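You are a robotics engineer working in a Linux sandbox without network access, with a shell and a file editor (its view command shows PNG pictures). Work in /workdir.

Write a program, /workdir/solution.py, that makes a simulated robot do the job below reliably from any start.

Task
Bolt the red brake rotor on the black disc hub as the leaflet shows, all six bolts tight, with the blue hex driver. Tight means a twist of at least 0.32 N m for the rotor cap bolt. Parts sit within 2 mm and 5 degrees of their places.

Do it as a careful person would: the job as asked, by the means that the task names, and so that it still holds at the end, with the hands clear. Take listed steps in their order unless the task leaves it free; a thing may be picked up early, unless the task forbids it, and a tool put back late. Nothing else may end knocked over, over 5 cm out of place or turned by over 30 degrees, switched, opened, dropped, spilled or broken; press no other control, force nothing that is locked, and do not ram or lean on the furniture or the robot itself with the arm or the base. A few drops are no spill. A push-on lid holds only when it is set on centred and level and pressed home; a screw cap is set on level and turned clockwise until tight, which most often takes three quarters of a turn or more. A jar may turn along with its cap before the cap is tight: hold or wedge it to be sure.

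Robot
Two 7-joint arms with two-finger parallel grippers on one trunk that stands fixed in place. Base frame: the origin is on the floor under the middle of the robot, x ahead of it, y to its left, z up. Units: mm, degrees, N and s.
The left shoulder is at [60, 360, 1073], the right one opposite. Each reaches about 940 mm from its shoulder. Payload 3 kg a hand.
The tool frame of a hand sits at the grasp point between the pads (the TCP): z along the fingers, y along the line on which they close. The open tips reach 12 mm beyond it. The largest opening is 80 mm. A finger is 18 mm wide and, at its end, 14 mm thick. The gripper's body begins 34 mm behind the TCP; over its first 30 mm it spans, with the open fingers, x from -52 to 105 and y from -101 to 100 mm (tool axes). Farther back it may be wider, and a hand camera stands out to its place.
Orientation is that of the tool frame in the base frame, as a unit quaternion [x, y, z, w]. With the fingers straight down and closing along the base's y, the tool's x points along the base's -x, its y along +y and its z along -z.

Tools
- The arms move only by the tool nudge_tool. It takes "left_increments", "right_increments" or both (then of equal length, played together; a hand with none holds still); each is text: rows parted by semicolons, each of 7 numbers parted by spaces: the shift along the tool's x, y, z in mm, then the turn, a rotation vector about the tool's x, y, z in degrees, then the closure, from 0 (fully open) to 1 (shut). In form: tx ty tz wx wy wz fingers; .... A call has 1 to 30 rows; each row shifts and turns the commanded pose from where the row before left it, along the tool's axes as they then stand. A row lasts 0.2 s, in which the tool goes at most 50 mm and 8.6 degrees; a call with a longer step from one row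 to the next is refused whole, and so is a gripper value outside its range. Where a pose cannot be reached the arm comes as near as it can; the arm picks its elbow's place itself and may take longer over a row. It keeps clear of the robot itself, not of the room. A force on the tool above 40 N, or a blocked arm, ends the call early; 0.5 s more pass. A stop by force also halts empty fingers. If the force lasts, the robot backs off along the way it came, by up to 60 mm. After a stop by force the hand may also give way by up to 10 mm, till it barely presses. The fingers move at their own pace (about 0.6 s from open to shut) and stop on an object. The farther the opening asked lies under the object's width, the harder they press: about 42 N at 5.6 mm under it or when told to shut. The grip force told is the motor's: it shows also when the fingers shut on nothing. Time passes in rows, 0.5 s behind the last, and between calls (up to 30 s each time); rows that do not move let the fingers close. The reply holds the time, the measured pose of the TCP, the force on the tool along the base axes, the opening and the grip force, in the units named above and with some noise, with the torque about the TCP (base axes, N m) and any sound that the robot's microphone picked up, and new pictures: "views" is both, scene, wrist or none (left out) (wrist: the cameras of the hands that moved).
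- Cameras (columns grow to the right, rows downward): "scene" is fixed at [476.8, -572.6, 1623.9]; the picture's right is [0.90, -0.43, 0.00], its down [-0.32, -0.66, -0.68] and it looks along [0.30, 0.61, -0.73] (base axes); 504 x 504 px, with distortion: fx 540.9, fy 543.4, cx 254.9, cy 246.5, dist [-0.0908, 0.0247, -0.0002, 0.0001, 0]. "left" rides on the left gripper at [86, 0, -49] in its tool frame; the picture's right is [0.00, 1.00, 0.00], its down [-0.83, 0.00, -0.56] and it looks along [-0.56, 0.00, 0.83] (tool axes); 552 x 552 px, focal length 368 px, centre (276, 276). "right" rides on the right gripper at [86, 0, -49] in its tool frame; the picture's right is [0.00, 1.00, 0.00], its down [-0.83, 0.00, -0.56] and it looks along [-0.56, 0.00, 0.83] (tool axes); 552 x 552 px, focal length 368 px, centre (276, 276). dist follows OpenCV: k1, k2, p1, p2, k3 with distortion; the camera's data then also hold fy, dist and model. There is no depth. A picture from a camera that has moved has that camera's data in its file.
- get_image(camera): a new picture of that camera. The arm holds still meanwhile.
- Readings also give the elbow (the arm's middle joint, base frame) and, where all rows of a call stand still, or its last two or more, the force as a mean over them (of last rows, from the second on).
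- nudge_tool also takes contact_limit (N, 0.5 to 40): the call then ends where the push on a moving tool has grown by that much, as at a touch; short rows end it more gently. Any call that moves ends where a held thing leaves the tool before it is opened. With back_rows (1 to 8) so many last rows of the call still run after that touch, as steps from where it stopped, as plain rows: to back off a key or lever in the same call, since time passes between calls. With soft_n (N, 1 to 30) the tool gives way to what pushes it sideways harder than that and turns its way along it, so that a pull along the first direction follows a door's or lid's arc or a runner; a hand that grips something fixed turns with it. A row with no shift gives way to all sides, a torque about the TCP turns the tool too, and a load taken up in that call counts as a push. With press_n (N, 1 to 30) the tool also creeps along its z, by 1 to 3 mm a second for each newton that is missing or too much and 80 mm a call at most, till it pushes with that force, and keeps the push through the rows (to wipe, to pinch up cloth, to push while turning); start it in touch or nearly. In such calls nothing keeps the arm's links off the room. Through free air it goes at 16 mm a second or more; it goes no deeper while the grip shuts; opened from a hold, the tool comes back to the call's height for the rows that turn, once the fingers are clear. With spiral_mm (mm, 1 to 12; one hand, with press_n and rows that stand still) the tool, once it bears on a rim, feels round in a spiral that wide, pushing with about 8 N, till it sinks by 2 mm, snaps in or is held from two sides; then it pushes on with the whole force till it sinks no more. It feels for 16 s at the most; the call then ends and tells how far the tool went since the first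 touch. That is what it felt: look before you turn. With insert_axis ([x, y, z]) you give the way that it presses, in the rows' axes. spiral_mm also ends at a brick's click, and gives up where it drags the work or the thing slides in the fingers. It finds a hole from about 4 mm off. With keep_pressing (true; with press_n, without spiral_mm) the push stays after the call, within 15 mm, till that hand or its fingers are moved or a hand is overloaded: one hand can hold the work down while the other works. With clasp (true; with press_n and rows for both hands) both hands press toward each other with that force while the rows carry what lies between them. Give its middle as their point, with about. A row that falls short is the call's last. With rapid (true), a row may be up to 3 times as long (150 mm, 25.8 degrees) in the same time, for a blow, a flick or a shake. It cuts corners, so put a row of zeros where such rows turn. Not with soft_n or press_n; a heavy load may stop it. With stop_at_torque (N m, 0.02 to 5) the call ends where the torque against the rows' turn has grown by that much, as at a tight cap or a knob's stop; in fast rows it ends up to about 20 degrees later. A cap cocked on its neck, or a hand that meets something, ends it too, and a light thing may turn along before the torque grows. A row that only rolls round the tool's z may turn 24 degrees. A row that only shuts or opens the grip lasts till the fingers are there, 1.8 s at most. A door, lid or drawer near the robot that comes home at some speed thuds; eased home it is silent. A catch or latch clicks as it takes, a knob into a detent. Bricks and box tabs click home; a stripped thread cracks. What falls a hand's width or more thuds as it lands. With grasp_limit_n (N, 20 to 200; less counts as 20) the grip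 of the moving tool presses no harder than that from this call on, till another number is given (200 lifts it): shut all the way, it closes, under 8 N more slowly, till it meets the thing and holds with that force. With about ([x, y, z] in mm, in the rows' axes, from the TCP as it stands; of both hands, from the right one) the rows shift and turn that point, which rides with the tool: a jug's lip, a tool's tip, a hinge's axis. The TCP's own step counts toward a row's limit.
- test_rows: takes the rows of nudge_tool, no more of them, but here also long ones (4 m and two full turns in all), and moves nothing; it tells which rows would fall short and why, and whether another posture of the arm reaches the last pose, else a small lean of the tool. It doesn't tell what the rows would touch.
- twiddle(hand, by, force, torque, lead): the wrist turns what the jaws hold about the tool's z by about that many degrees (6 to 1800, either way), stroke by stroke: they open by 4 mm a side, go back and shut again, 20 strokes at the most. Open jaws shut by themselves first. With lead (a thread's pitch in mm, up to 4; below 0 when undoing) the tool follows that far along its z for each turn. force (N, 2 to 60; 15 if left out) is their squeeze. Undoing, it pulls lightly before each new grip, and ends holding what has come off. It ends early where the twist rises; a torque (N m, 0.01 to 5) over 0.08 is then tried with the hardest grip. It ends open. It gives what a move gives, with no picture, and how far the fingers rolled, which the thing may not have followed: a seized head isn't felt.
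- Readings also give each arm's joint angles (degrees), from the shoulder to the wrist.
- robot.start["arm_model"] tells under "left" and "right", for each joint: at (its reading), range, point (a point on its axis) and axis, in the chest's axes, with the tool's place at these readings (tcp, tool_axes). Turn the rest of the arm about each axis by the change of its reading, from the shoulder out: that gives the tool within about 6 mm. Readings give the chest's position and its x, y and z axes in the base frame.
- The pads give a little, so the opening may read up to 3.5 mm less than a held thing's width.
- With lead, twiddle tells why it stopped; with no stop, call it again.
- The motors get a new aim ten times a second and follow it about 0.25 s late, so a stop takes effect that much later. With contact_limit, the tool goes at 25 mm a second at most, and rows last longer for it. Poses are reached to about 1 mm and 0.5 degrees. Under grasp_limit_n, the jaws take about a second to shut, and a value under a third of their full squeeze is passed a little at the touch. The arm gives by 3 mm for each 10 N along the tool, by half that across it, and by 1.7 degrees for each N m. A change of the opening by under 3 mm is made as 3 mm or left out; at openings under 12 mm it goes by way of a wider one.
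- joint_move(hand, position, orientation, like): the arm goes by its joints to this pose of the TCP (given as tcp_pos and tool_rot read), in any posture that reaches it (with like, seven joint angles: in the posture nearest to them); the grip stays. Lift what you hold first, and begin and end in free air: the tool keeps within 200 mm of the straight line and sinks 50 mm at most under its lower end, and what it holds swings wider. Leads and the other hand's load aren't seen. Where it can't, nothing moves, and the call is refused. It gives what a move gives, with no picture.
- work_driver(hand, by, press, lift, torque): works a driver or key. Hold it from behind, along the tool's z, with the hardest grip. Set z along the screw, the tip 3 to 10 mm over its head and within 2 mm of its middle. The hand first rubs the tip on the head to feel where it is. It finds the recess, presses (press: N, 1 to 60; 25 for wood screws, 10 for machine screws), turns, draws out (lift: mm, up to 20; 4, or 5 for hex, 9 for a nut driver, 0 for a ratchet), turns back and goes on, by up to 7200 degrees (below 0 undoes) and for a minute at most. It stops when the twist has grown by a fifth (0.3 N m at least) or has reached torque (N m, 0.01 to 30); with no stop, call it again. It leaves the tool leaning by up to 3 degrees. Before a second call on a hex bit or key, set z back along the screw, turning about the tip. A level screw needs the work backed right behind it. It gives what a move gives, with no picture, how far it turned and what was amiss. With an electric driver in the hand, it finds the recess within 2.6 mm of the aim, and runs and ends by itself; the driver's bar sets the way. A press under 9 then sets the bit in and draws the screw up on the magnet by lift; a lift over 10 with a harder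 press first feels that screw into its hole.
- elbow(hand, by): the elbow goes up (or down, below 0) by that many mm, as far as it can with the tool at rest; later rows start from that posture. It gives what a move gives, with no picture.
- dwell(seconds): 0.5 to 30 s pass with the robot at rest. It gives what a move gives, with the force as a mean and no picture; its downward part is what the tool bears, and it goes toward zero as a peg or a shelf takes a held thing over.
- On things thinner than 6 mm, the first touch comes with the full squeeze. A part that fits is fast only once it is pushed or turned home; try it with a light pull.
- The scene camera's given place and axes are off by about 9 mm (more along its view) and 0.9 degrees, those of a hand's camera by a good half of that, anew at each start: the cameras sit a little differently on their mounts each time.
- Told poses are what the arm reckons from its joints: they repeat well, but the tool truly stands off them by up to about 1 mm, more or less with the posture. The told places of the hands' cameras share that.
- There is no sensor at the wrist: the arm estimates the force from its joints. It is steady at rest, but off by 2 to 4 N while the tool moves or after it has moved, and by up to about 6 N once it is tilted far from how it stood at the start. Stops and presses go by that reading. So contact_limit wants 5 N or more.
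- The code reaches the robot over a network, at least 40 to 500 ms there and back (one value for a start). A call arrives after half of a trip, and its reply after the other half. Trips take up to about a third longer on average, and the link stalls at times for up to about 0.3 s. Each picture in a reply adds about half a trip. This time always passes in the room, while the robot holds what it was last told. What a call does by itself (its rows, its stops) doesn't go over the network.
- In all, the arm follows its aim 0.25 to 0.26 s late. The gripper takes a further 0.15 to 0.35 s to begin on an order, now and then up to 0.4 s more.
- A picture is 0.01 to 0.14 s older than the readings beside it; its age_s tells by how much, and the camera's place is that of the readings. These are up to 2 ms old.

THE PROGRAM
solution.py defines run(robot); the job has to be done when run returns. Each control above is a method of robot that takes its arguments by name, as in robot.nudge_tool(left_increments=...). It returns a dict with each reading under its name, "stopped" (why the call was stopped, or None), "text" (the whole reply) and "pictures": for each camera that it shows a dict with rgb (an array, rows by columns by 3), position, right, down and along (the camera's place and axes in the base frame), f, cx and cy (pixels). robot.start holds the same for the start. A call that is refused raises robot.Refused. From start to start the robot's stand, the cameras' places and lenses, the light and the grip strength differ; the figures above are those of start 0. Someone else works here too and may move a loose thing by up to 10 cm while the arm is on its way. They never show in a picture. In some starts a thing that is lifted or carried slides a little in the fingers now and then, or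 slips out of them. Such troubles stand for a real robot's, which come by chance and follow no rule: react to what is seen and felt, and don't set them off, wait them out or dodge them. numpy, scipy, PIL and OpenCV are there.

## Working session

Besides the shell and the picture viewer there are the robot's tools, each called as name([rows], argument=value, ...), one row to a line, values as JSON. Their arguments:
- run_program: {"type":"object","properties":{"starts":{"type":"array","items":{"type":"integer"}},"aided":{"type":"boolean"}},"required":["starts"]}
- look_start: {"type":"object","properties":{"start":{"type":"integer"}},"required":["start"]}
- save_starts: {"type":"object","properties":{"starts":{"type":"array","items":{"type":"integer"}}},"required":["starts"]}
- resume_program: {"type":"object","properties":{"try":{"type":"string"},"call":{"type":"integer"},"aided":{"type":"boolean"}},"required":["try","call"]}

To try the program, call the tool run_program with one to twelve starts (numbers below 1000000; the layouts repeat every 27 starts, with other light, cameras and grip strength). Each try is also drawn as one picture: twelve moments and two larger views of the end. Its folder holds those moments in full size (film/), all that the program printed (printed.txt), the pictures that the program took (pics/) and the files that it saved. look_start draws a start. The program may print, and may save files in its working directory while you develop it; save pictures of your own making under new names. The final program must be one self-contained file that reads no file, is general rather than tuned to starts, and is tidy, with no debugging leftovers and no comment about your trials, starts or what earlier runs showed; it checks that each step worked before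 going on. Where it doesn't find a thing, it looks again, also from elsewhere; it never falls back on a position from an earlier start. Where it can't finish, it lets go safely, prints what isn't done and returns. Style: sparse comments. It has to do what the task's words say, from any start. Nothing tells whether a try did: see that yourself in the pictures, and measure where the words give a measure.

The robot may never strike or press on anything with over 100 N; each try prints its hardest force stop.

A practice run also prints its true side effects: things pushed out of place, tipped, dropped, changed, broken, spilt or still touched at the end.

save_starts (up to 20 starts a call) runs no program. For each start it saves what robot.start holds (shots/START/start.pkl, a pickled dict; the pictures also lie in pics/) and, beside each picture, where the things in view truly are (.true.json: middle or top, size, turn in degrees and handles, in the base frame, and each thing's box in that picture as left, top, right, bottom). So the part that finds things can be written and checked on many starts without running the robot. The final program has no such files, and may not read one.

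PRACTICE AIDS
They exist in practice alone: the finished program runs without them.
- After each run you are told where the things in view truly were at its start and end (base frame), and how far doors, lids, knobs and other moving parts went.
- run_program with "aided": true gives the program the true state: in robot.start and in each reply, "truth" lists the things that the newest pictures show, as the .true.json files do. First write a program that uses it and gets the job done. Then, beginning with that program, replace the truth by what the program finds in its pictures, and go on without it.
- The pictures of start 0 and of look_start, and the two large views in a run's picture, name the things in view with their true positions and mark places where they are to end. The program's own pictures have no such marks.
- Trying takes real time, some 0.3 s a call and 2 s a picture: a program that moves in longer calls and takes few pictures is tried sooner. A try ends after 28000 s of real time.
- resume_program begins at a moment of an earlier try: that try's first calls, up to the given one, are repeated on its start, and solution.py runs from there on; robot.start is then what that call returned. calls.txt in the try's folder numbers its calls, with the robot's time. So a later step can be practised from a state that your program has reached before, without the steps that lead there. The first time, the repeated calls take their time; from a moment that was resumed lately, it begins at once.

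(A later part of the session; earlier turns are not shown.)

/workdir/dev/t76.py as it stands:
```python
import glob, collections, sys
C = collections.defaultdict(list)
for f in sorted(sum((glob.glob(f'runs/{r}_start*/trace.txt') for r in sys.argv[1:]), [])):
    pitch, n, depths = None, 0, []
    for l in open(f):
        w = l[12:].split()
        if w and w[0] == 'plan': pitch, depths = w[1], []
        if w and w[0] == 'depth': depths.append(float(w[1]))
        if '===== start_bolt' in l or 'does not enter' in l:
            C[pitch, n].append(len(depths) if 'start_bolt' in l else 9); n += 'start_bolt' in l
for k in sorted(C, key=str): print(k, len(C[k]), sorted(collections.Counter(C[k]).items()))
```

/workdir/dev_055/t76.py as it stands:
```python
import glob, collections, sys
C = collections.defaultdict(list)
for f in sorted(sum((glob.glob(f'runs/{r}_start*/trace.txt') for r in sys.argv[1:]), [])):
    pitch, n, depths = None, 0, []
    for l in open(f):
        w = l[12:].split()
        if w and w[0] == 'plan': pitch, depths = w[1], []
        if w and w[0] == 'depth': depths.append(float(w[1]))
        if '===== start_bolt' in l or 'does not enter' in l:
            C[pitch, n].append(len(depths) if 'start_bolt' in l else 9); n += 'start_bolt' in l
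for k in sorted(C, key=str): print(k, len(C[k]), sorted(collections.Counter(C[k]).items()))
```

run_program(starts=[200,201,202,203,204,205,206,207,208,209,210,211], aided=false)

```text
start 200: the program ran to its end; ended at 1333 s after 583 calls; force stops 0; side effects: none; picture: runs/056_start200/film.png
truly, at the start (base frame, mm): red brake rotor middle [760.0, 190.0, 838.0], turned -70.0 degrees; rotor cap bolt middle [690.0, -80.0, 825.0], turned -90.0 degrees; rotor cap bolt middle [690.0, -108.0, 825.0], turned -90.0 degrees; rotor cap bolt middle [690.0, -136.0, 825.0], turned -90.0 degrees; rotor cap bolt middle [690.0, -164.0, 825.0], turned -90.0 degrees; rotor cap bolt middle [690.0, -192.0, 825.0], turned -90.0 degrees; rotor cap bolt middle [690.0, -220.0, 825.0], turned -90.0 degrees; blue hex driver middle [800.0, -170.0, 871.0], turned -90.0 degrees; green star driver middle [730.0, 479.0, 806.0], turned -90.0 degrees; black disc hub middle [785.0, 20.0, 877.0], turned -90.0 degrees; rotor job board middle [740.0, 20.0, 824.0], turned -90.0 degrees
truly, at the end (base frame, mm): red brake rotor middle [651.0, 48.0, 931.0], turned -92.0 degrees; rotor cap bolt middle [631.0, 39.0, 931.0], turned -3.0 degrees; rotor cap bolt middle [669.0, 35.0, 931.0], turned -62.0 degrees; rotor cap bolt middle [671.0, 57.0, 931.0], turned -76.0 degrees; rotor cap bolt middle [649.0, 26.0, 931.0], turned -12.0 degrees
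Done: the rotor is on the hub and its six bolts are tight.

start 201: the program ran to its end; ended at 1398 s after 587 calls; force stops 0; side effects: none; picture: runs/056_start201/film.png
truly, at the start (base frame, mm): red brake rotor middle [660.0, 190.0, 838.0], turned -70.0 degrees; rotor cap bolt middle [590.0, -80.0, 825.0], turned -90.0 degrees; rotor cap bolt middle [590.0, -108.0, 825.0], turned -90.0 degrees; rotor cap bolt middle [590.0, -136.0, 825.0], turned -90.0 degrees; rotor cap bolt middle [590.0, -164.0, 825.0], turned -90.0 degrees; rotor cap bolt middle [590.0, -192.0, 825.0], turned -90.0 degrees; rotor cap bolt middle [590.0, -220.0, 825.0], turned -90.0 degrees; blue hex driver middle [700.0, -170.0, 871.0], turned -90.0 degrees; rotor job board middle [640.0, 20.0, 824.0], turned -90.0 degrees; black disc hub middle [685.0, 20.0, 877.0], turned -90.0 degrees; rotor leaflet middle [860.0, -230.0, 933.0], turned -90.0 degrees; green star driver middle [630.0, 479.0, 806.0], turned -90.0 degrees
truly, at the end (base frame, mm): red brake rotor middle [686.0, 22.0, 931.0], turned -91.0 degrees; rotor cap bolt middle [667.0, 12.0, 931.0], turned -60.0 degrees; rotor cap bolt middle [705.0, 9.0, 931.0], turned -127.0 degrees; rotor cap bolt middle [688.0, 43.0, 931.0], turned -4.0 degrees; rotor cap bolt middle [668.0, 34.0, 931.0], turned -103.0 degrees; rotor cap bolt middle [706.0, 31.0, 931.0], turned -68.0 degrees; rotor cap bolt middle [685.0, 0.0, 931.0], turned -4.0 degrees; green star driver middle [630.0, 479.0, 806.0], turned -90.0 degrees; blue hex driver middle [700.0, -168.0, 871.0], turned -90.0 degrees
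truly, parts that move: mountain bike axle turns from 0 (shut) to 360 (open) degrees: -0 at the start, -0 to -0 on the way, -0 at the end
tighten: the driver has slid in the fingers
at call 430 998.3
Done: the rotor is on the hub and its six bolts are tight.

start 202: the program ran to its end; ended at 1981 s after 819 calls; force stops 0; side effects: none; picture: runs/056_start202/film.png
truly, at the start (base frame, mm): red brake rotor middle [710.0, 190.0, 838.0], turned -70.0 degrees; rotor cap bolt middle [640.0, -80.0, 825.0], turned -90.0 degrees; rotor cap bolt middle [640.0, -108.0, 825.0], turned -90.0 degrees; rotor cap bolt middle [640.0, -136.0, 825.0], turned -90.0 degrees; rotor cap bolt middle [640.0, -164.0, 825.0], turned -90.0 degrees; rotor cap bolt middle [640.0, -192.0, 825.0], turned -90.0 degrees; rotor cap bolt middle [640.0, -220.0, 825.0], turned -90.0 degrees; blue hex driver middle [750.0, -170.0, 871.0], turned -90.0 degrees; black disc hub middle [735.0, 20.0, 877.0], turned -90.0 degrees; rotor job board middle [690.0, 20.0, 824.0], turned -90.0 degrees; green star driver middle [680.0, 479.0, 806.0], turned -90.0 degrees
truly, at the end (base frame, mm): red brake rotor middle [700.0, 37.0, 931.0], turned -91.0 degrees; rotor cap bolt middle [701.0, 59.0, 931.0], turned 81.0 degrees; rotor cap bolt middle [681.0, 49.0, 931.0], turned -54.0 degrees; rotor cap bolt middle [719.0, 47.0, 931.0], turned -66.0 degrees; rotor cap bolt middle [698.0, 15.0, 931.0], turned -3.0 degrees; green star driver middle [680.0, 479.0, 806.0], turned -90.0 degrees
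truly, parts that move: mountain bike axle turns from 0 (shut) to 360 (open) degrees: -0 at the start, -0 to -0 on the way, -0 at the end
take_driver: the driver is not in the fingers
at call 158 309.3
start_bolt: the bolt is not in the fingers
at call 416 905.1
Done: the rotor is on the hub and its six bolts are tight.

start 203: the program ran to its end; ended at 1193 s after 574 calls; force stops 0; side effects: none; picture: runs/056_start203/film.png
truly, at the start (base frame, mm): red brake rotor middle [710.0, 140.0, 838.0], turned -70.0 degrees; rotor cap bolt middle [640.0, -130.0, 825.0], turned -90.0 degrees; rotor cap bolt middle [640.0, -158.0, 825.0], turned -90.0 degrees; rotor cap bolt middle [640.0, -186.0, 825.0], turned -90.0 degrees; rotor cap bolt middle [640.0, -214.0, 825.0], turned -90.0 degrees; rotor cap bolt middle [640.0, -242.0, 825.0], turned -90.0 degrees; rotor cap bolt middle [640.0, -270.0, 825.0], turned -90.0 degrees; blue hex driver middle [750.0, -220.0, 871.0], turned -90.0 degrees; black disc hub middle [735.0, -30.0, 877.0], turned -90.0 degrees; rotor job board middle [690.0, -30.0, 824.0], turned -90.0 degrees; green star driver middle [680.0, 429.0, 806.0], turned -90.0 degrees; rotor leaflet middle [910.0, -280.0, 933.0], turned -90.0 degrees
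truly, at the end (base frame, mm): red brake rotor middle [736.0, -30.0, 931.0], turned -91.0 degrees; rotor cap bolt middle [716.0, -40.0, 931.0], turned 78.0 degrees; rotor cap bolt middle [754.0, -43.0, 931.0], turned -130.0 degrees; rotor cap bolt middle [738.0, -8.0, 931.0], turned -14.0 degrees; rotor cap bolt middle [718.0, -18.0, 931.0], turned -119.0 degrees; rotor cap bolt middle [756.0, -21.0, 931.0], turned -74.0 degrees; rotor cap bolt middle [734.0, -52.0, 931.0], turned -14.0 degrees; green star driver middle [680.0, 429.0, 806.0], turned -90.0 degrees
Done: the rotor is on the hub and its six bolts are tight.

start 204: the program ran to its end; ended at 2245 s after 956 calls; force stops 0; side effects: none; picture: runs/056_start204/film.png
truly, at the start (base frame, mm): red brake rotor middle [810.0, 140.0, 838.0], turned -70.0 degrees; rotor cap bolt middle [740.0, -130.0, 825.0], turned -90.0 degrees; rotor cap bolt middle [740.0, -158.0, 825.0], turned -90.0 degrees; rotor cap bolt middle [740.0, -186.0, 825.0], turned -90.0 degrees; rotor cap bolt middle [740.0, -214.0, 825.0], turned -90.0 degrees; rotor cap bolt middle [740.0, -242.0, 825.0], turned -90.0 degrees; rotor cap bolt middle [740.0, -270.0, 825.0], turned -90.0 degrees; rotor job board middle [790.0, -30.0, 824.0], turned -90.0 degrees; black disc hub middle [835.0, -30.0, 877.0], turned -90.0 degrees; green star driver middle [780.0, 429.0, 806.0], turned -90.0 degrees; blue hex driver middle [850.0, -220.0, 871.0], turned -90.0 degrees
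truly, at the end (base frame, mm): red brake rotor middle [706.0, 2.0, 931.0], turned -92.0 degrees; rotor cap bolt middle [736.0, -111.0, 812.0], turned 43.0 degrees; rotor cap bolt middle [723.0, -12.0, 936.0], turned -54.0 degrees; rotor cap bolt middle [688.0, 15.0, 931.0], turned 4.0 degrees; rotor cap bolt middle [726.0, 10.0, 931.0], turned -72.0 degrees; rotor cap bolt middle [703.0, -20.0, 931.0], turned -17.0 degrees
mount_rotor: the rotor is not in the fingers
at call 70 145.6
mount_rotor: the rotor is not where it should be
at call 120 233.5
start_bolt: the bolt is not in the fingers
at call 482 1030.6
recover_bolt: there is no room for the hand where the part has fallen
at call 534 1134.0
recover_bolt: there is no room for the hand where the part has fallen
at call 586 1269.2
recover_bolt: there is no room for the hand where the part has fallen
at call 638 1402.8
recover_bolt: there is no room for the hand where the part has fallen
at call 690 1536.9
recover_bolt: there is no room for the hand where the part has fallen
at call 742 1670.3
recover_bolt: there is no room for the hand where the part has fallen
at call 794 1803.8
recover_bolt: there is no room for the hand where the part has fallen
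at call 846 1937.0
recover_bolt: there is no room for the hand where the part has fallen
at call 898 2070.8
recover_bolt: there is no room for the hand where the part has fallen
at call 950 2204.3
Not done: 5 of the 6 bolts are in and 3 are tight.

start 205: the program ran to its end; ended at 999 s after 612 calls; force stops 0; side effects: none; picture: runs/056_start205/film.png
truly, at the start (base frame, mm): red brake rotor middle [760.0, 190.0, 838.0], turned -70.0 degrees; rotor cap bolt middle [690.0, -80.0, 825.0], turned -90.0 degrees; rotor cap bolt middle [690.0, -108.0, 825.0], turned -90.0 degrees; rotor cap bolt middle [690.0, -136.0, 825.0], turned -90.0 degrees; rotor cap bolt middle [690.0, -164.0, 825.0], turned -90.0 degrees; rotor cap bolt middle [690.0, -192.0, 825.0], turned -90.0 degrees; rotor cap bolt middle [690.0, -220.0, 825.0], turned -90.0 degrees; black disc hub middle [785.0, 20.0, 877.0], turned -90.0 degrees; rotor job board middle [740.0, 20.0, 824.0], turned -90.0 degrees; green star driver middle [730.0, 479.0, 806.0], turned -90.0 degrees; blue hex driver middle [800.0, -170.0, 871.0], turned -90.0 degrees
truly, at the end (base frame, mm): red brake rotor middle [653.0, 48.0, 931.0], turned -89.0 degrees; rotor cap bolt middle [690.0, -80.0, 825.0], turned -90.0 degrees; rotor cap bolt middle [690.0, -108.0, 825.0], turned -90.0 degrees; rotor cap bolt middle [690.0, -136.0, 825.0], turned -90.0 degrees; rotor cap bolt middle [635.0, 60.0, 936.0], turned -79.0 degrees; rotor cap bolt middle [673.0, 57.0, 936.0], turned -73.0 degrees; rotor cap bolt middle [652.0, 26.0, 931.0], turned -13.0 degrees
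tighten: the driver has slid in the fingers
at call 241 470.2
return_driver: the driver does not enter its block
at call 272 516.1
return_driver: the driver does not enter its block
at call 303 559.3
return_driver: the driver does not enter its block
at call 334 603.5
return_driver: the driver does not enter its block
at call 365 647.1
return_driver: the driver does not enter its block
at call 397 691.9
return_driver: the driver does not enter its block
at call 429 736.5
return_driver: the driver does not enter its block
at call 458 776.8
return_driver: the driver does not enter its block
at call 486 815.8
return_driver: the driver does not enter its block
at call 516 857.4
return_driver: the driver does not enter its block
at call 546 898.7
return_driver: the driver does not enter its block
at call 577 941.6
return_driver: the driver does not enter its block
Not done: 3 of the 6 bolts are in and 1 are tight.

start 206: the program ran to its end; ended at 1315 s after 545 calls; force stops 0; side effects: none; picture: runs/056_start206/film.png
truly, at the start (base frame, mm): red brake rotor middle [660.0, 190.0, 838.0], turned -70.0 degrees; rotor cap bolt middle [590.0, -80.0, 825.0], turned -90.0 degrees; rotor cap bolt middle [590.0, -108.0, 825.0], turned -90.0 degrees; rotor cap bolt middle [590.0, -136.0, 825.0], turned -90.0 degrees; rotor cap bolt middle [590.0, -164.0, 825.0], turned -90.0 degrees; rotor cap bolt middle [590.0, -192.0, 825.0], turned -90.0 degrees; rotor cap bolt middle [590.0, -220.0, 825.0], turned -90.0 degrees; blue hex driver middle [700.0, -170.0, 871.0], turned -90.0 degrees; black disc hub middle [685.0, 20.0, 877.0], turned -90.0 degrees; rotor job board middle [640.0, 20.0, 824.0], turned -90.0 degrees; rotor leaflet middle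 [860.0, -230.0, 933.0], turned -90.0 degrees; green star driver middle [630.0, 479.0, 806.0], turned -90.0 degrees
truly, at the end (base frame, mm): red brake rotor middle [687.0, 21.0, 931.0], turned -90.0 degrees; rotor cap bolt middle [667.0, 11.0, 931.0], turned 77.0 degrees; rotor cap bolt middle [705.0, 9.0, 931.0], turned -129.0 degrees; rotor cap bolt middle [688.0, 43.0, 931.0], turned -12.0 degrees; rotor cap bolt middle [668.0, 33.0, 931.0], turned -77.0 degrees; rotor cap bolt middle [706.0, 31.0, 931.0], turned -67.0 degrees; rotor cap bolt middle [685.0, -1.0, 931.0], turned -8.0 degrees; blue hex driver middle [699.0, -171.0, 871.0], turned -90.0 degrees
Done: the rotor is on the hub and its six bolts are tight.

start 207: the program ran to its end; ended at 1355 s after 670 calls; force stops 0; side effects: none; picture: runs/056_start207/film.png
truly, at the start (base frame, mm): red brake rotor middle [710.0, 190.0, 838.0], turned -70.0 degrees; rotor cap bolt middle [640.0, -80.0, 825.0], turned -90.0 degrees; rotor cap bolt middle [640.0, -108.0, 825.0], turned -90.0 degrees; rotor cap bolt middle [640.0, -136.0, 825.0], turned -90.0 degrees; rotor cap bolt middle [640.0, -164.0, 825.0], turned -90.0 degrees; rotor cap bolt middle [640.0, -192.0, 825.0], turned -90.0 degrees; rotor cap bolt middle [640.0, -220.0, 825.0], turned -90.0 degrees; blue hex driver middle [750.0, -170.0, 871.0], turned -90.0 degrees; black disc hub middle [735.0, 20.0, 877.0], turned -90.0 degrees; rotor job board middle [690.0, 20.0, 824.0], turned -90.0 degrees; green star driver middle [680.0, 479.0, 806.0], turned -90.0 degrees; rotor leaflet middle [910.0, -230.0, 933.0], turned -90.0 degrees
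truly, at the end (base frame, mm): red brake rotor middle [699.0, 37.0, 931.0], turned -31.0 degrees; rotor cap bolt middle [700.0, 58.0, 931.0], turned 62.0 degrees; rotor cap bolt middle [681.0, 49.0, 931.0], turned -69.0 degrees; rotor cap bolt middle [719.0, 46.0, 931.0], turned -61.0 degrees; rotor cap bolt middle [698.0, 15.0, 931.0], turned -4.0 degrees; green star driver middle [680.0, 479.0, 806.0], turned -90.0 degrees
truly, parts that move: mountain bike axle turns from 0 (shut) to 360 (open) degrees: -0 at the start, -0 to -0 on the way, -0 at the end
mount_rotor: the rotor is not in the fingers
at call 68 118.5
Done: the rotor is on the hub and its six bolts are tight.

start 208: the program ran to its end; ended at 1221 s after 558 calls; force stops 0; side effects: none; picture: runs/056_start208/film.png
truly, at the start (base frame, mm): red brake rotor middle [710.0, 140.0, 838.0], turned -70.0 degrees; rotor cap bolt middle [640.0, -130.0, 825.0], turned -90.0 degrees; rotor cap bolt middle [640.0, -158.0, 825.0], turned -90.0 degrees; rotor cap bolt middle [640.0, -186.0, 825.0], turned -90.0 degrees; rotor cap bolt middle [640.0, -214.0, 825.0], turned -90.0 degrees; rotor cap bolt middle [640.0, -242.0, 825.0], turned -90.0 degrees; rotor cap bolt middle [640.0, -270.0, 825.0], turned -90.0 degrees; blue hex driver middle [750.0, -220.0, 871.0], turned -90.0 degrees; black disc hub middle [735.0, -30.0, 877.0], turned -90.0 degrees; rotor job board middle [690.0, -30.0, 824.0], turned -90.0 degrees; green star driver middle [680.0, 429.0, 806.0], turned -90.0 degrees
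truly, at the end (base frame, mm): red brake rotor middle [736.0, -28.0, 931.0], turned -92.0 degrees; rotor cap bolt middle [716.0, -38.0, 931.0], turned -69.0 degrees; rotor cap bolt middle [754.0, -41.0, 931.0], turned -132.0 degrees; rotor cap bolt middle [737.0, -7.0, 931.0], turned -11.0 degrees; rotor cap bolt middle [718.0, -16.0, 931.0], turned -73.0 degrees; rotor cap bolt middle [756.0, -19.0, 931.0], turned -75.0 degrees; rotor cap bolt middle [734.0, -51.0, 931.0], turned -10.0 degrees; green star driver middle [680.0, 429.0, 806.0], turned -90.0 degrees
Done: the rotor is on the hub and its six bolts are tight.

start 209: the program ran to its end; ended at 1342 s after 680 calls; force stops 1, the hardest at 40 N; side effects: none; picture: runs/056_start209/film.png
truly, at the start (base frame, mm): red brake rotor middle [810.0, 140.0, 838.0], turned -70.0 degrees; rotor cap bolt middle [740.0, -130.0, 825.0], turned -90.0 degrees; rotor cap bolt middle [740.0, -158.0, 825.0], turned -90.0 degrees; rotor cap bolt middle [740.0, -186.0, 825.0], turned -90.0 degrees; rotor cap bolt middle [740.0, -214.0, 825.0], turned -90.0 degrees; rotor cap bolt middle [740.0, -242.0, 825.0], turned -90.0 degrees; rotor cap bolt middle [740.0, -270.0, 825.0], turned -90.0 degrees; blue hex driver middle [850.0, -220.0, 871.0], turned -90.0 degrees; rotor job board middle [790.0, -30.0, 824.0], turned -90.0 degrees
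truly, at the end (base frame, mm): red brake rotor middle [705.0, 2.0, 931.0], turned -92.0 degrees; rotor cap bolt middle [685.0, -7.0, 931.0], turned -1.0 degrees; rotor cap bolt middle [723.0, -11.0, 931.0], turned -58.0 degrees; rotor cap bolt middle [708.0, 23.0, 931.0], turned -126.0 degrees; rotor cap bolt middle [688.0, 14.0, 931.0], turned -85.0 degrees; rotor cap bolt middle [725.0, 10.0, 931.0], turned -65.0 degrees; rotor cap bolt middle [703.0, -20.0, 931.0], turned -12.0 degrees
take_bolt: the right hand was stopped in row 1 (right hand): the force on the tool passed its limit at 40 N (the readings are from after the stop); the commanded pose is now the measured one
at call 388 749.7
Done: the rotor is on the hub and its six bolts are tight.

start 210: the program ran to its end; ended at 1212 s after 568 calls; force stops 0; side effects: none; picture: runs/056_start210/film.png
truly, at the start (base frame, mm): red brake rotor middle [760.0, 190.0, 838.0], turned -70.0 degrees; rotor cap bolt middle [690.0, -80.0, 825.0], turned -90.0 degrees; rotor cap bolt middle [690.0, -108.0, 825.0], turned -90.0 degrees; rotor cap bolt middle [690.0, -136.0, 825.0], turned -90.0 degrees; rotor cap bolt middle [690.0, -164.0, 825.0], turned -90.0 degrees; rotor cap bolt middle [690.0, -192.0, 825.0], turned -90.0 degrees; rotor cap bolt middle [690.0, -220.0, 825.0], turned -90.0 degrees; blue hex driver middle [800.0, -170.0, 871.0], turned -90.0 degrees; rotor job board middle [740.0, 20.0, 824.0], turned -90.0 degrees; black disc hub middle [785.0, 20.0, 877.0], turned -90.0 degrees
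truly, at the end (base frame, mm): red brake rotor middle [651.0, 47.0, 931.0], turned -90.0 degrees; rotor cap bolt middle [632.0, 38.0, 931.0], turned 2.0 degrees; rotor cap bolt middle [670.0, 35.0, 931.0], turned -51.0 degrees; rotor cap bolt middle [653.0, 69.0, 931.0], turned -120.0 degrees; rotor cap bolt middle [633.0, 59.0, 931.0], turned -78.0 degrees; rotor cap bolt middle [671.0, 57.0, 931.0], turned -63.0 degrees; rotor cap bolt middle [650.0, 25.0, 931.0], turned -18.0 degrees
Done: the rotor is on the hub and its six bolts are tight.

start 211: the program ran to its end; ended at 1193 s after 557 calls; force stops 1, the hardest at 40 N; side effects: none; picture: runs/056_start211/film.png
truly, at the start (base frame, mm): red brake rotor middle [710.0, 140.0, 838.0], turned -70.0 degrees; rotor cap bolt middle [640.0, -130.0, 825.0], turned -90.0 degrees; rotor cap bolt middle [640.0, -158.0, 825.0], turned -90.0 degrees; rotor cap bolt middle [640.0, -186.0, 825.0], turned -90.0 degrees; rotor cap bolt middle [640.0, -214.0, 825.0], turned -90.0 degrees; rotor cap bolt middle [640.0, -242.0, 825.0], turned -90.0 degrees; rotor cap bolt middle [640.0, -270.0, 825.0], turned -90.0 degrees; blue hex driver middle [750.0, -220.0, 871.0], turned -90.0 degrees; green star driver middle [680.0, 429.0, 806.0], turned -90.0 degrees; black disc hub middle [735.0, -30.0, 877.0], turned -90.0 degrees; rotor leaflet middle [910.0, -280.0, 933.0], turned -90.0 degrees; rotor job board middle [690.0, -30.0, 824.0], turned -90.0 degrees
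truly, at the end (base frame, mm): red brake rotor middle [738.0, -30.0, 931.0], turned -89.0 degrees; rotor cap bolt middle [718.0, -40.0, 931.0], turned -79.0 degrees; rotor cap bolt middle [756.0, -41.0, 931.0], turned -127.0 degrees; rotor cap bolt middle [738.0, -8.0, 931.0], turned -13.0 degrees; rotor cap bolt middle [719.0, -18.0, 931.0], turned -105.0 degrees; rotor cap bolt middle [757.0, -20.0, 931.0], turned -68.0 degrees; rotor cap bolt middle [736.0, -52.0, 931.0], turned -1.0 degrees; green star driver middle [680.0, 429.0, 806.0], turned -90.0 degrees
truly, parts that move: mountain bike axle turns from 0 (shut) to 360 (open) degrees: -0 at the start, -0 to -0 on the way, -0 at the end
Done: the rotor is on the hub and its six bolts are tight.
```

```bash
cd /workdir; python3 dev/t76.py 056; awk '$1>=215 && $1<=275' runs/056_start205/trace.txt | cut -c1-230
```

```text
('0', 0) 12 [(1, 12)]
('0', 1) 12 [(1, 9), (2, 3)]
('0', 2) 12 [(1, 10), (2, 2)]
('0', 3) 22 [(1, 8), (2, 3), (9, 11)]
('0', 4) 11 [(1, 10), (2, 1)]
('0', 5) 4 [(1, 4)]
('15', 5) 1 [(1, 1)]
('8', 5) 5 [(1, 3), (2, 2)]
 215  422.0     r roll 12 <651.60 26.00 1055.90 y38.03 t0.26> e [ 0.78  0.75 -6.9 ] f [1.10 0.50 1.50] tw -0.08 w 16.90 g 31.90  
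 216  422.9     r go 1 <651.40 25.90 1054.30 y37.92 t0.26> e [ 0.58  0.65 -7.78] f [1.10 0.40 1.20] tw -0.03 w 16.90 g 31.70  
 217  424.7     r go 6 <663.20 26.50 1054.40 y37.92 t0.26> e [ 0.35  0.42 -7.68] f [-0.70 0.50 2.60] tw -0.05 w 16.90 g 31.80  
 218  424.7     look 45 e [ 0.35  0.42 -7.68] [-0.24  0.17  0.26]
 218  424.7 seen rotor <651.79 47.72 931.52 y-28.80 t0.00> 0.75 moved [0.08 0.06 0.28] tried 0
 218  424.7 seen driver <664.00 27.38 1055.71 y-142.07 t0.55> 0.93 moved [0.2  0.15 0.46] tried 0
 218  424.7 seen driver <663.99 27.37 1055.72 y-142.07 t0.65> 0.94 moved [-0.01 -0.01  0.01] tried 0
 218  424.7 seen driver <663.99 27.37 1055.72 y-142.07 t0.65> 0.94 moved [0. 0. 0.] tried 0
 218  424.7 driver <1.15 -0.20 -1.33 y-180.00 t0.35> [  0.52   0.1  112.37]
 219  428.3     r go 15 <662.40 25.90 1044.40 y37.92 t0.36> e [0. 0. 0.] f [-0.30 0.60 3.20] tw -0.01 w 16.90 g 31.90 stopped in row 11 (right hand): the force on the tool changed by as much as was asked; the commanded 
 220  429.8     r go 6 <662.90 26.10 1044.40 y37.56 t0.11> e [0. 0. 0.] f [0.40 -1.60 2.50] tw -0.05 w 16.90 g 31.70 stopped in row 4 (right hand): the force on the tool changed by as much as was asked; the commanded  
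 220  429.8 felt tip [ 0.4  -0.38  0.79]
 221  431.2     r go 4 <662.50 26.50 1058.20 y37.56 t0.11> e [-0.07  0.23  0.08] f [0.40 -0.40 0.50] tw -0.07 w 16.90 g 32.40  
 222  432.9     r go 5 <650.00 26.20 1057.40 y38.07 t0.16> e [-0.63  0.71 -0.  ] f [0.60 0.00 1.40] tw -0.12 w 16.90 g 31.40  
 223  432.9     look 46 e [-0.63  0.71 -0.  ] [-0.21  0.06 -0.05]
 223  432.9 seen rotor <651.54 47.59 931.49 y-28.70 t0.00> 0.76 moved [-0.24 -0.13 -0.03] tried 0
 223  432.9 seen driver <650.55 26.87 1058.21 y-141.91 t0.57> 0.94 moved [-0.23 -0.2   0.  ] tried 0
 223  432.9 seen driver <650.54 26.85 1058.21 y-141.91 t0.63> 0.96 moved [-0.02 -0.02  0.  ] tried 0
 223  432.9 seen driver <650.54 26.86 1058.21 y-141.91 t0.61> 0.94 moved [0.01 0.01 0.  ] tried 0
 223  432.9 driver <0.83 -0.18 -0.82 y-180.00 t0.40> [  0.11   0.13 112.88]
 224  435.0     r go 4 <650.80 26.50 1052.20 y38.07 t0.16> e [ 0.07  0.87 -0.39] f [0.70 1.60 0.80] tw -0.12 w 16.90 g 32.10  
 225  436.3     r go 3 <650.80 26.50 1052.20 y38.07 t0.16> e [ 0.07  0.87 -0.39] f [0.60 1.60 0.70] tw -0.12 w 16.90 g 32.00  
 226  437.6     r go 3 <651.20 24.40 1053.00 y38.07 t0.51> e [ 0.47 -1.23  0.41] f [-0.20 0.00 1.00] tw 0.08 w 16.90 g 32.30  
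 227  443.7     r roll 30 <651.00 25.10 1046.10 y-164.94 t0.46> e [0. 0. 0.] f [-1.50 0.00 2.20] tw 0.09 w 16.90 g 31.70 stopped in row 27 (right hand): the torque grew by the amount asked; the commanded pose is now the m 
 227  443.7 stroke 5.72 4.93 True
 228  445.2     r roll 4 <651.00 25.50 1046.10 y-167.83 t0.23> e [0.01 0.41 0.  ] f [0.10 0.30 2.60] tw 0.56 w 16.90 g 32.10  
 229  446.7     r roll 4 <650.90 25.50 1046.10 y-170.94 t0.16> e [-0.09  0.42  0.  ] f [1.50 3.00 0.70] tw 0.56 w 16.90 g 32.00  
 230  448.2     r roll 4 <650.70 25.20 1046.10 y-174.50 t0.47> e [-0.28  0.12  0.  ] f [1.70 3.20 1.90] tw 0.60 w 17.20 g 32.00  
 231  449.5     r roll 3 <650.70 25.10 1046.10 y-164.49 t0.36> e [-0.3 -0.  -0. ] f [0.40 -0.40 1.60] tw -0.07 w 16.90 g 32.20  
 232  451.1     r go 5 <651.00 24.70 1054.30 y-164.49 t0.26> e [ 0.3 -0.4  0.2] f [-0.50 -0.70 0.60] tw -0.03 w 16.90 g 32.00  
 232  451.1 ===== tighten
 233  457.4     r go 28 <670.80 57.20 1073.00 y39.01 t0.26> e [ 0.05 -0.85  0.63] f [0.60 -0.20 1.30] tw 0.08 w 16.90 g 31.70  
 234  458.7     r go 3 <670.60 57.50 1062.60 y39.37 t0.11> e [-0.15 -0.55  0.23] f [-0.40 1.60 0.60] tw 0.04 w 16.90 g 31.90  
 235  460.6     r go 6 <664.10 67.60 1062.50 y39.88 t0.26> e [ 0.11 -0.44  0.13] f [-1.10 -1.30 0.50] tw -0.15 w 16.90 g 32.00  
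 236  460.6     look 47 e [ 0.11 -0.44  0.13] [ 0.05 -0.08 -0.45]
 236  460.6 seen rotor <652.12 47.83 931.69 y-28.89 t0.00> 0.77 moved [0.58 0.24 0.21] tried 0
 236  460.6 seen driver <665.09 68.68 1063.90 y-140.13 t0.32> 0.84 moved [0.48 0.4  0.59] tried 0
 236  460.6 seen driver <664.62 68.29 1063.71 y-140.13 t1.70> 0.96 moved [-0.47 -0.39 -0.2 ] tried 0
 236  460.6 seen driver <664.70 68.36 1063.74 y-140.13 t1.45> 0.94 moved [0.08 0.07 0.04] tried 0
 236  460.6 driver <0.95 -0.20 -1.24 y-180.00 t1.58> [ -2.17   0.11 112.41]
 237  465.1     r go 18 <665.10 68.20 1044.30 y40.39 t0.26> e [0. 0. 0.] f [-0.20 0.60 2.00] tw 0.10 w 16.90 g 32.20 stopped in row 16 (right hand): the force on the tool changed by as much as was asked; the commanded 
 238  466.6     r go 6 <665.00 68.20 1044.30 y40.39 t0.26> e [0. 0. 0.] f [0.00 0.60 1.90] tw 0.10 w 16.90 g 31.90 stopped in row 4 (right hand): the force on the tool changed by as much as was asked; the commanded  
 238  466.6 felt tip [-0.39 -0.93  0.39]
 239  468.1     r go 4 <666.20 70.10 1058.20 y40.39 t0.36> e [0.46 0.61 0.11] f [1.70 -0.30 0.50] tw 0.03 w 16.90 g 31.50  
 240  470.2     r go 6 <673.60 59.80 1057.20 y39.41 t0.26> e [ 0.47  0.15 -0.09] f [-0.80 -0.70 1.60] tw -0.02 w 16.90 g 31.70  
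 241  470.2     look 48 e [ 0.47  0.15 -0.09] [-0.27  0.3   0.01]
 241  470.2 seen rotor <652.13 47.55 931.66 y-28.88 t0.00> 0.74 moved [ 0.01 -0.28 -0.03] tried 0
 241  470.2 seen driver <674.01 60.37 1058.25 y-140.61 t1.99> 0.94 moved [-0.21 -0.2   0.  ] tried 0
 241  470.2 seen driver <673.79 60.17 1058.25 y-140.62 t3.18> 0.84 moved [-0.22 -0.2   0.  ] tried 0
 241  470.2 seen driver <673.83 60.20 1058.25 y-140.62 t3.02> 0.85 moved [0.04 0.03 0.  ] tried 0
 241  470.2 driver <0.42 -0.16 -1.06 y-179.99 t2.64> [ -4.79   0.34 112.52]
 241  470.2 ##### TROUBLE the driver has slid in the fingers
 241  470.2 ===== trouble
 244  476.8     r go 24 <798.80 -169.40 986.10 y-90.09 t2.87> e [-0.48  0.43  0.43] f [-2.40 -0.30 1.00] tw -0.09 w 16.90 g 32.10  
 245  476.8     look 49 e [-0.48  0.43  0.43] [-0.22 -0.13  0.05]
 245  476.8 seen driver <798.76 -169.48 986.91 y89.92 t0.25> 0.90 moved [-0.2   0.29 -0.26] tried 0
 245  476.8 seen driver <798.76 -169.68 986.96 y89.92 t0.77> 0.94 moved [ 0.   -0.2   0.05] tried 0
 245  476.8 seen driver <798.76 -169.66 986.96 y89.92 t0.70> 0.94 moved [-0.    0.02  0.  ] tried 0
 245  476.8 driver <0.30 0.03 -0.85 y-179.99 t2.19> [ -4.04   0.3  112.77]
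 245  476.8 seen block <799.21 -170.12 847.04 y-0.37 t0.00> 0.97 moved [-0.23  0.08  0.  ] tried 0
 246  479.6     r go 8 <798.00 -170.10 963.20 y-90.17 t2.16> e [-1.24 -0.25  0.32] f [-1.60 -1.80 2.00] tw -0.02 w 16.90 g 31.70  
 247  480.9     r go 3 <798.00 -170.10 963.20 y-90.17 t2.16> e [-1.24 -0.25  0.32] f [-1.70 -1.90 2.00] tw -0.02 w 16.90 g 31.70  
 248  482.2     r go 3 <799.30 -169.90 963.10 y-90.00 t2.35> e [ 0.06 -0.05  0.22] f [1.70 0.80 1.70] tw -0.05 w 16.90 g 32.50  
 249  484.3     r go 9 <799.80 -169.20 960.90 y-90.00 t2.35> e [0. 0. 0.] f [-0.40 0.60 1.30] tw 0.09 w 16.90 g 32.30 stopped in row 7 (right hand): the force on the tool changed by as much as was asked; the commanded  
 250  486.1     r go 8 <799.60 -169.10 960.90 y-90.00 t2.43> e [0. 0. 0.] f [-0.50 0.30 1.70] tw 0.08 w 16.90 g 32.00 stopped in row 5 (right hand): the force on the tool changed by as much as was asked; the commanded  
 251  486.9     r go 1 <799.50 -170.80 963.00 y-90.49 t1.72> e [ 0.26 -0.95  0.12] f [0.10 -1.30 2.60] tw -0.08 w 16.90 g 32.00  
 252  488.2     r go 3 <801.20 -171.50 962.80 y-90.49 t1.70> e [ 0.76 -1.65 -0.08] f [-0.60 -0.60 1.80] tw 0.08 w 16.90 g 32.00  
 253  489.4     r go 3 <800.40 -170.00 962.90 y-90.17 t2.11> e [-0.04 -0.15  0.02] f [-0.80 0.60 1.50] tw 0.05 w 16.90 g 31.80  
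 254  491.6     r go 9 <800.70 -169.90 961.00 y-90.17 t2.11> e [0. 0. 0.] f [1.10 0.20 0.80] tw 0.13 w 16.90 g 32.00 stopped in row 7 (right hand): the force on the tool changed by as much as was asked; the commanded  
 255  493.2     r go 8 <800.70 -169.90 961.00 y-90.17 t2.11> e [0. 0. 0.] f [1.50 -0.10 1.40] tw 0.04 w 16.90 g 32.30 stopped in row 5 (right hand): the force on the tool changed by as much as was asked; the commanded  
 256  494.0     r go 1 <800.80 -170.10 962.70 y-90.17 t2.11> e [ 0.36 -0.25 -0.18] f [0.80 0.30 1.80] tw -0.01 w 16.90 g 32.00  
 257  495.3     r go 3 <799.10 -169.70 962.60 y-90.17 t2.11> e [-0.14 -1.05 -0.28] f [-0.30 0.00 1.10] tw -0.07 w 16.90 g 31.60  
 258  496.5     r go 3 <799.20 -169.20 962.40 y-90.17 t2.11> e [-0.04 -0.55 -0.48] f [0.20 1.00 0.00] tw -0.01 w 16.90 g 32.10  
 259  497.9     r go 3 <799.20 -169.20 962.40 y-90.17 t2.11> e [-0.04 -0.55 -0.48] f [0.30 1.20 0.00] tw -0.01 w 16.90 g 31.80  
 260  499.7     r go 9 <798.80 -168.30 960.80 y-90.17 t2.11> e [0. 0. 0.] f [2.90 1.90 2.30] tw -0.04 w 16.90 g 32.40 stopped in row 5 (right hand): the force on the tool changed by as much as was asked; the commanded  
 261  501.2     r go 7 <798.90 -168.40 960.80 y-90.17 t2.11> e [0. 0. 0.] f [2.60 2.20 2.40] tw 0.01 w 16.90 g 31.90 stopped in row 4 (right hand): the force on the tool changed by as much as was asked; the commanded  
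 262  502.1     r go 1 <799.50 -169.40 962.60 y-90.17 t2.11> e [ 0.26 -0.75 -0.28] f [1.00 -0.10 0.40] tw -0.04 w 16.90 g 32.20  
 263  503.4     r go 3 <798.30 -170.20 962.80 y-90.17 t2.11> e [ 0.26 -0.35 -0.08] f [0.00 -1.20 0.10] tw -0.07 w 16.90 g 31.50  
 264  504.6     r go 3 <798.20 -170.20 962.60 y-90.17 t2.11> e [ 0.16 -0.35 -0.28] f [0.00 -1.20 0.00] tw -0.07 w 16.90 g 32.10  
 265  506.5     r go 9 <798.40 -170.00 960.90 y-90.17 t2.11> e [0. 0. 0.] f [-0.90 0.90 1.40] tw -0.06 w 16.90 g 32.00 stopped in row 6 (right hand): the force on the tool changed by as much as was asked; the commanded  
 266  508.1     r go 8 <798.40 -169.90 960.90 y-90.17 t2.11> e [0. 0. 0.] f [-1.00 0.70 1.50] tw -0.06 w 16.90 g 32.30 stopped in row 5 (right hand): the force on the tool changed by as much as was asked; the commanded  
 267  509.0     r go 1 <797.60 -169.20 962.70 y-90.16 t2.75> e [-0.44  0.65 -0.18] f [1.80 -0.90 1.40] tw 0.01 w 16.90 g 31.60  
 268  510.2     r go 3 <798.80 -169.90 962.70 y-90.16 t2.75> e [-0.44  1.15 -0.18] f [0.20 -1.10 1.00] tw 0.01 w 16.90 g 31.40  
 269  511.5     r go 3 <799.40 -171.30 962.70 y-90.17 t2.11> e [ 0.16 -0.25 -0.18] f [1.30 -0.50 0.60] tw -0.02 w 16.90 g 32.40  
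 270  513.5     r go 9 <799.30 -171.30 960.90 y-90.17 t2.11> e [0. 0. 0.] f [0.20 -0.10 2.00] tw 0.08 w 16.90 g 32.00 stopped in row 7 (right hand): the force on the tool changed by as much as was asked; the commanded  
 271  515.2     r go 8 <799.10 -171.30 960.90 y-90.17 t2.11> e [0. 0. 0.] f [0.10 -0.20 1.60] tw 0.09 w 16.90 g 32.10 stopped in row 5 (right hand): the force on the tool changed by as much as was asked; the commanded  
 272  516.1     r go 1 <799.10 -171.10 962.80 y-90.17 t2.11> e [-0.14 -0.05 -0.08] f [-0.70 0.20 1.20] tw -0.04 w 16.90 g 32.30  
 272  516.1 ##### TROUBLE the driver does not enter its block
 272  516.1 ===== trouble
 275  519.5     r go 11 <798.50 -170.50 986.20 y-90.17 t2.54> e [-0.74  0.55  0.32] f [0.50 1.20 -0.30] tw -0.02 w 16.90 g 32.20  
```

```bash
cd /workdir; cat dev/off.py; grep -n "def shaft_end" -A22 dev/c_parts.py; grep -n "SHAFT\|^TIP\|HANDLE =" dev/c_parts.py
```

```text
import glob, pickle, sys, re
exec(''.join(open(f'/workdir/dev/{n}.py').read() for n in ('a_head', 'b_vis', 'c_parts', 'd_arm', 'e_job')))
np.set_printoptions(suppress=True, precision=2, linewidth=220)
Pose.__repr__ = lambda s: '<%.2f %.2f %.2f y%.2f t%.2f>' % (*s.p, s.yaw, s.tilt)
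def told_tcp(p):
    return (Pose(p['position'], np.array([p['right'], p['down'], p['along']]).T) @ CAMERA.inverse()).p
def dbg(*a):
    if VERBOSE: print(*a)
VERBOSE = False
def job_of(f):
    def rich(v):
        return Pose(*v[1:]) if isinstance(v, tuple) and v and isinstance(v[0], str) and v[0] == 'Pose' else {k: rich(x) for k, x in v.items()} if isinstance(v, dict) else v
    _, state = pickle.load(open(f, 'rb'))
    job = Job.__new__(Job)
    for side in ('left', 'right'):
        arm = Arm.__new__(Arm)
        vars(arm).update(rich(state.pop(side)), robot=None)
        setattr(job, side, arm)
    vars(job).update(rich(state))
    return job
def looks(pattern, where=None):
    for f in sorted(glob.glob(f'/workdir/runs/{pattern}/v*.pkl')):
        d = pickle.load(open(f, 'rb'))
        if where is None or d['where'] == where:
            v = View(d['picture'], d.get('tcp', told_tcp(d['picture'])), d['mount'], d['width']); v.file, v.truth, v.side = f, d['truth'], d['side']
            yield v
def after(v, word):
    n = int(v.file[-7:-4]); lines = open(v.file[:-8] + 'trace.txt').read().split('\n')
    i = next(k for k, l in enumerate(lines) if f' look {n} ' in l)
    for l in lines[i + 1:]:
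        if ' look ' in l: return
        if l[12:].startswith(word): return l[12:]
def pose_of(text):
    x, y, z, yaw = map(float, re.search(r'<(\S+) (\S+) (\S+) y(\S+) ', text).groups())
    return upright(vec(x, y, z), yaw)
def draw(v, parts, scale=3, crop=None):
    im = cv2.resize(v.rgb.astype(np.uint8), None, fx=scale, fy=scale, interpolation=cv2.INTER_CUBIC)
    for model, pose in parts:
        e = find_edges(v, model, pose, 2)
        for uv in v.project(pose(e[:, :3])):
            cv2.circle(im, tuple(np.round((uv + .5) * scale - .5).astype(int)), 1, (0, 255, 0), -1)
    if crop is not None:
        c = (v.project(crop[0]) * scale).astype(int); h = crop[1] * scale
        im = cv2.copyMakeBorder(im, h, h, h, h, cv2.BORDER_CONSTANT)[max(c[1], 0):max(c[1], 0) + 2 * h, max(c[0], 0):max(c[0], 0) + 2 * h]
    return im
def sheet(ims, cols=4, name='/workdir/v/a.png'):
    h, w = max(i.shape[0] for i in ims), max(i.shape[1] for i in ims)
    out = np.zeros((h * -(-len(ims) // cols), w * cols, 3), np.uint8)
    for k, i in enumerate(ims):
        out[k // cols * h:k // cols * h + i.shape[0], k % cols * w:k % cols * w + i.shape[1]] = i
    cv2.imwrite(name, out[..., ::-1])
131:def shaft_end(view, handle):
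132-    """Follows the dark shaft outward; gives how far its end lies off the model's tip, along the handle."""
133-    along = np.arange(25, -35, -0.25)
134-    light = view.sample('log', view.project(handle(TIP + np.outer(along, vec(1)))))
135-    return along[np.argmax(light > np.median(light[:40]) + 0.5)] + 1.75
120:TIP = vec(z=-113.7)
121:HANDLE = [Solid(rounded_box(38.7, 8.25, 9.35, 4.5), 'blue', 1.5)]
122:SHAFT = [Solid(cylinder(1.65, 0, 35), 'gloom', 1), Line((-1.75, -0.7, 0), (-1.75, 0.7, 0), (-1, 0, 0), 'gloom', 30)]
```

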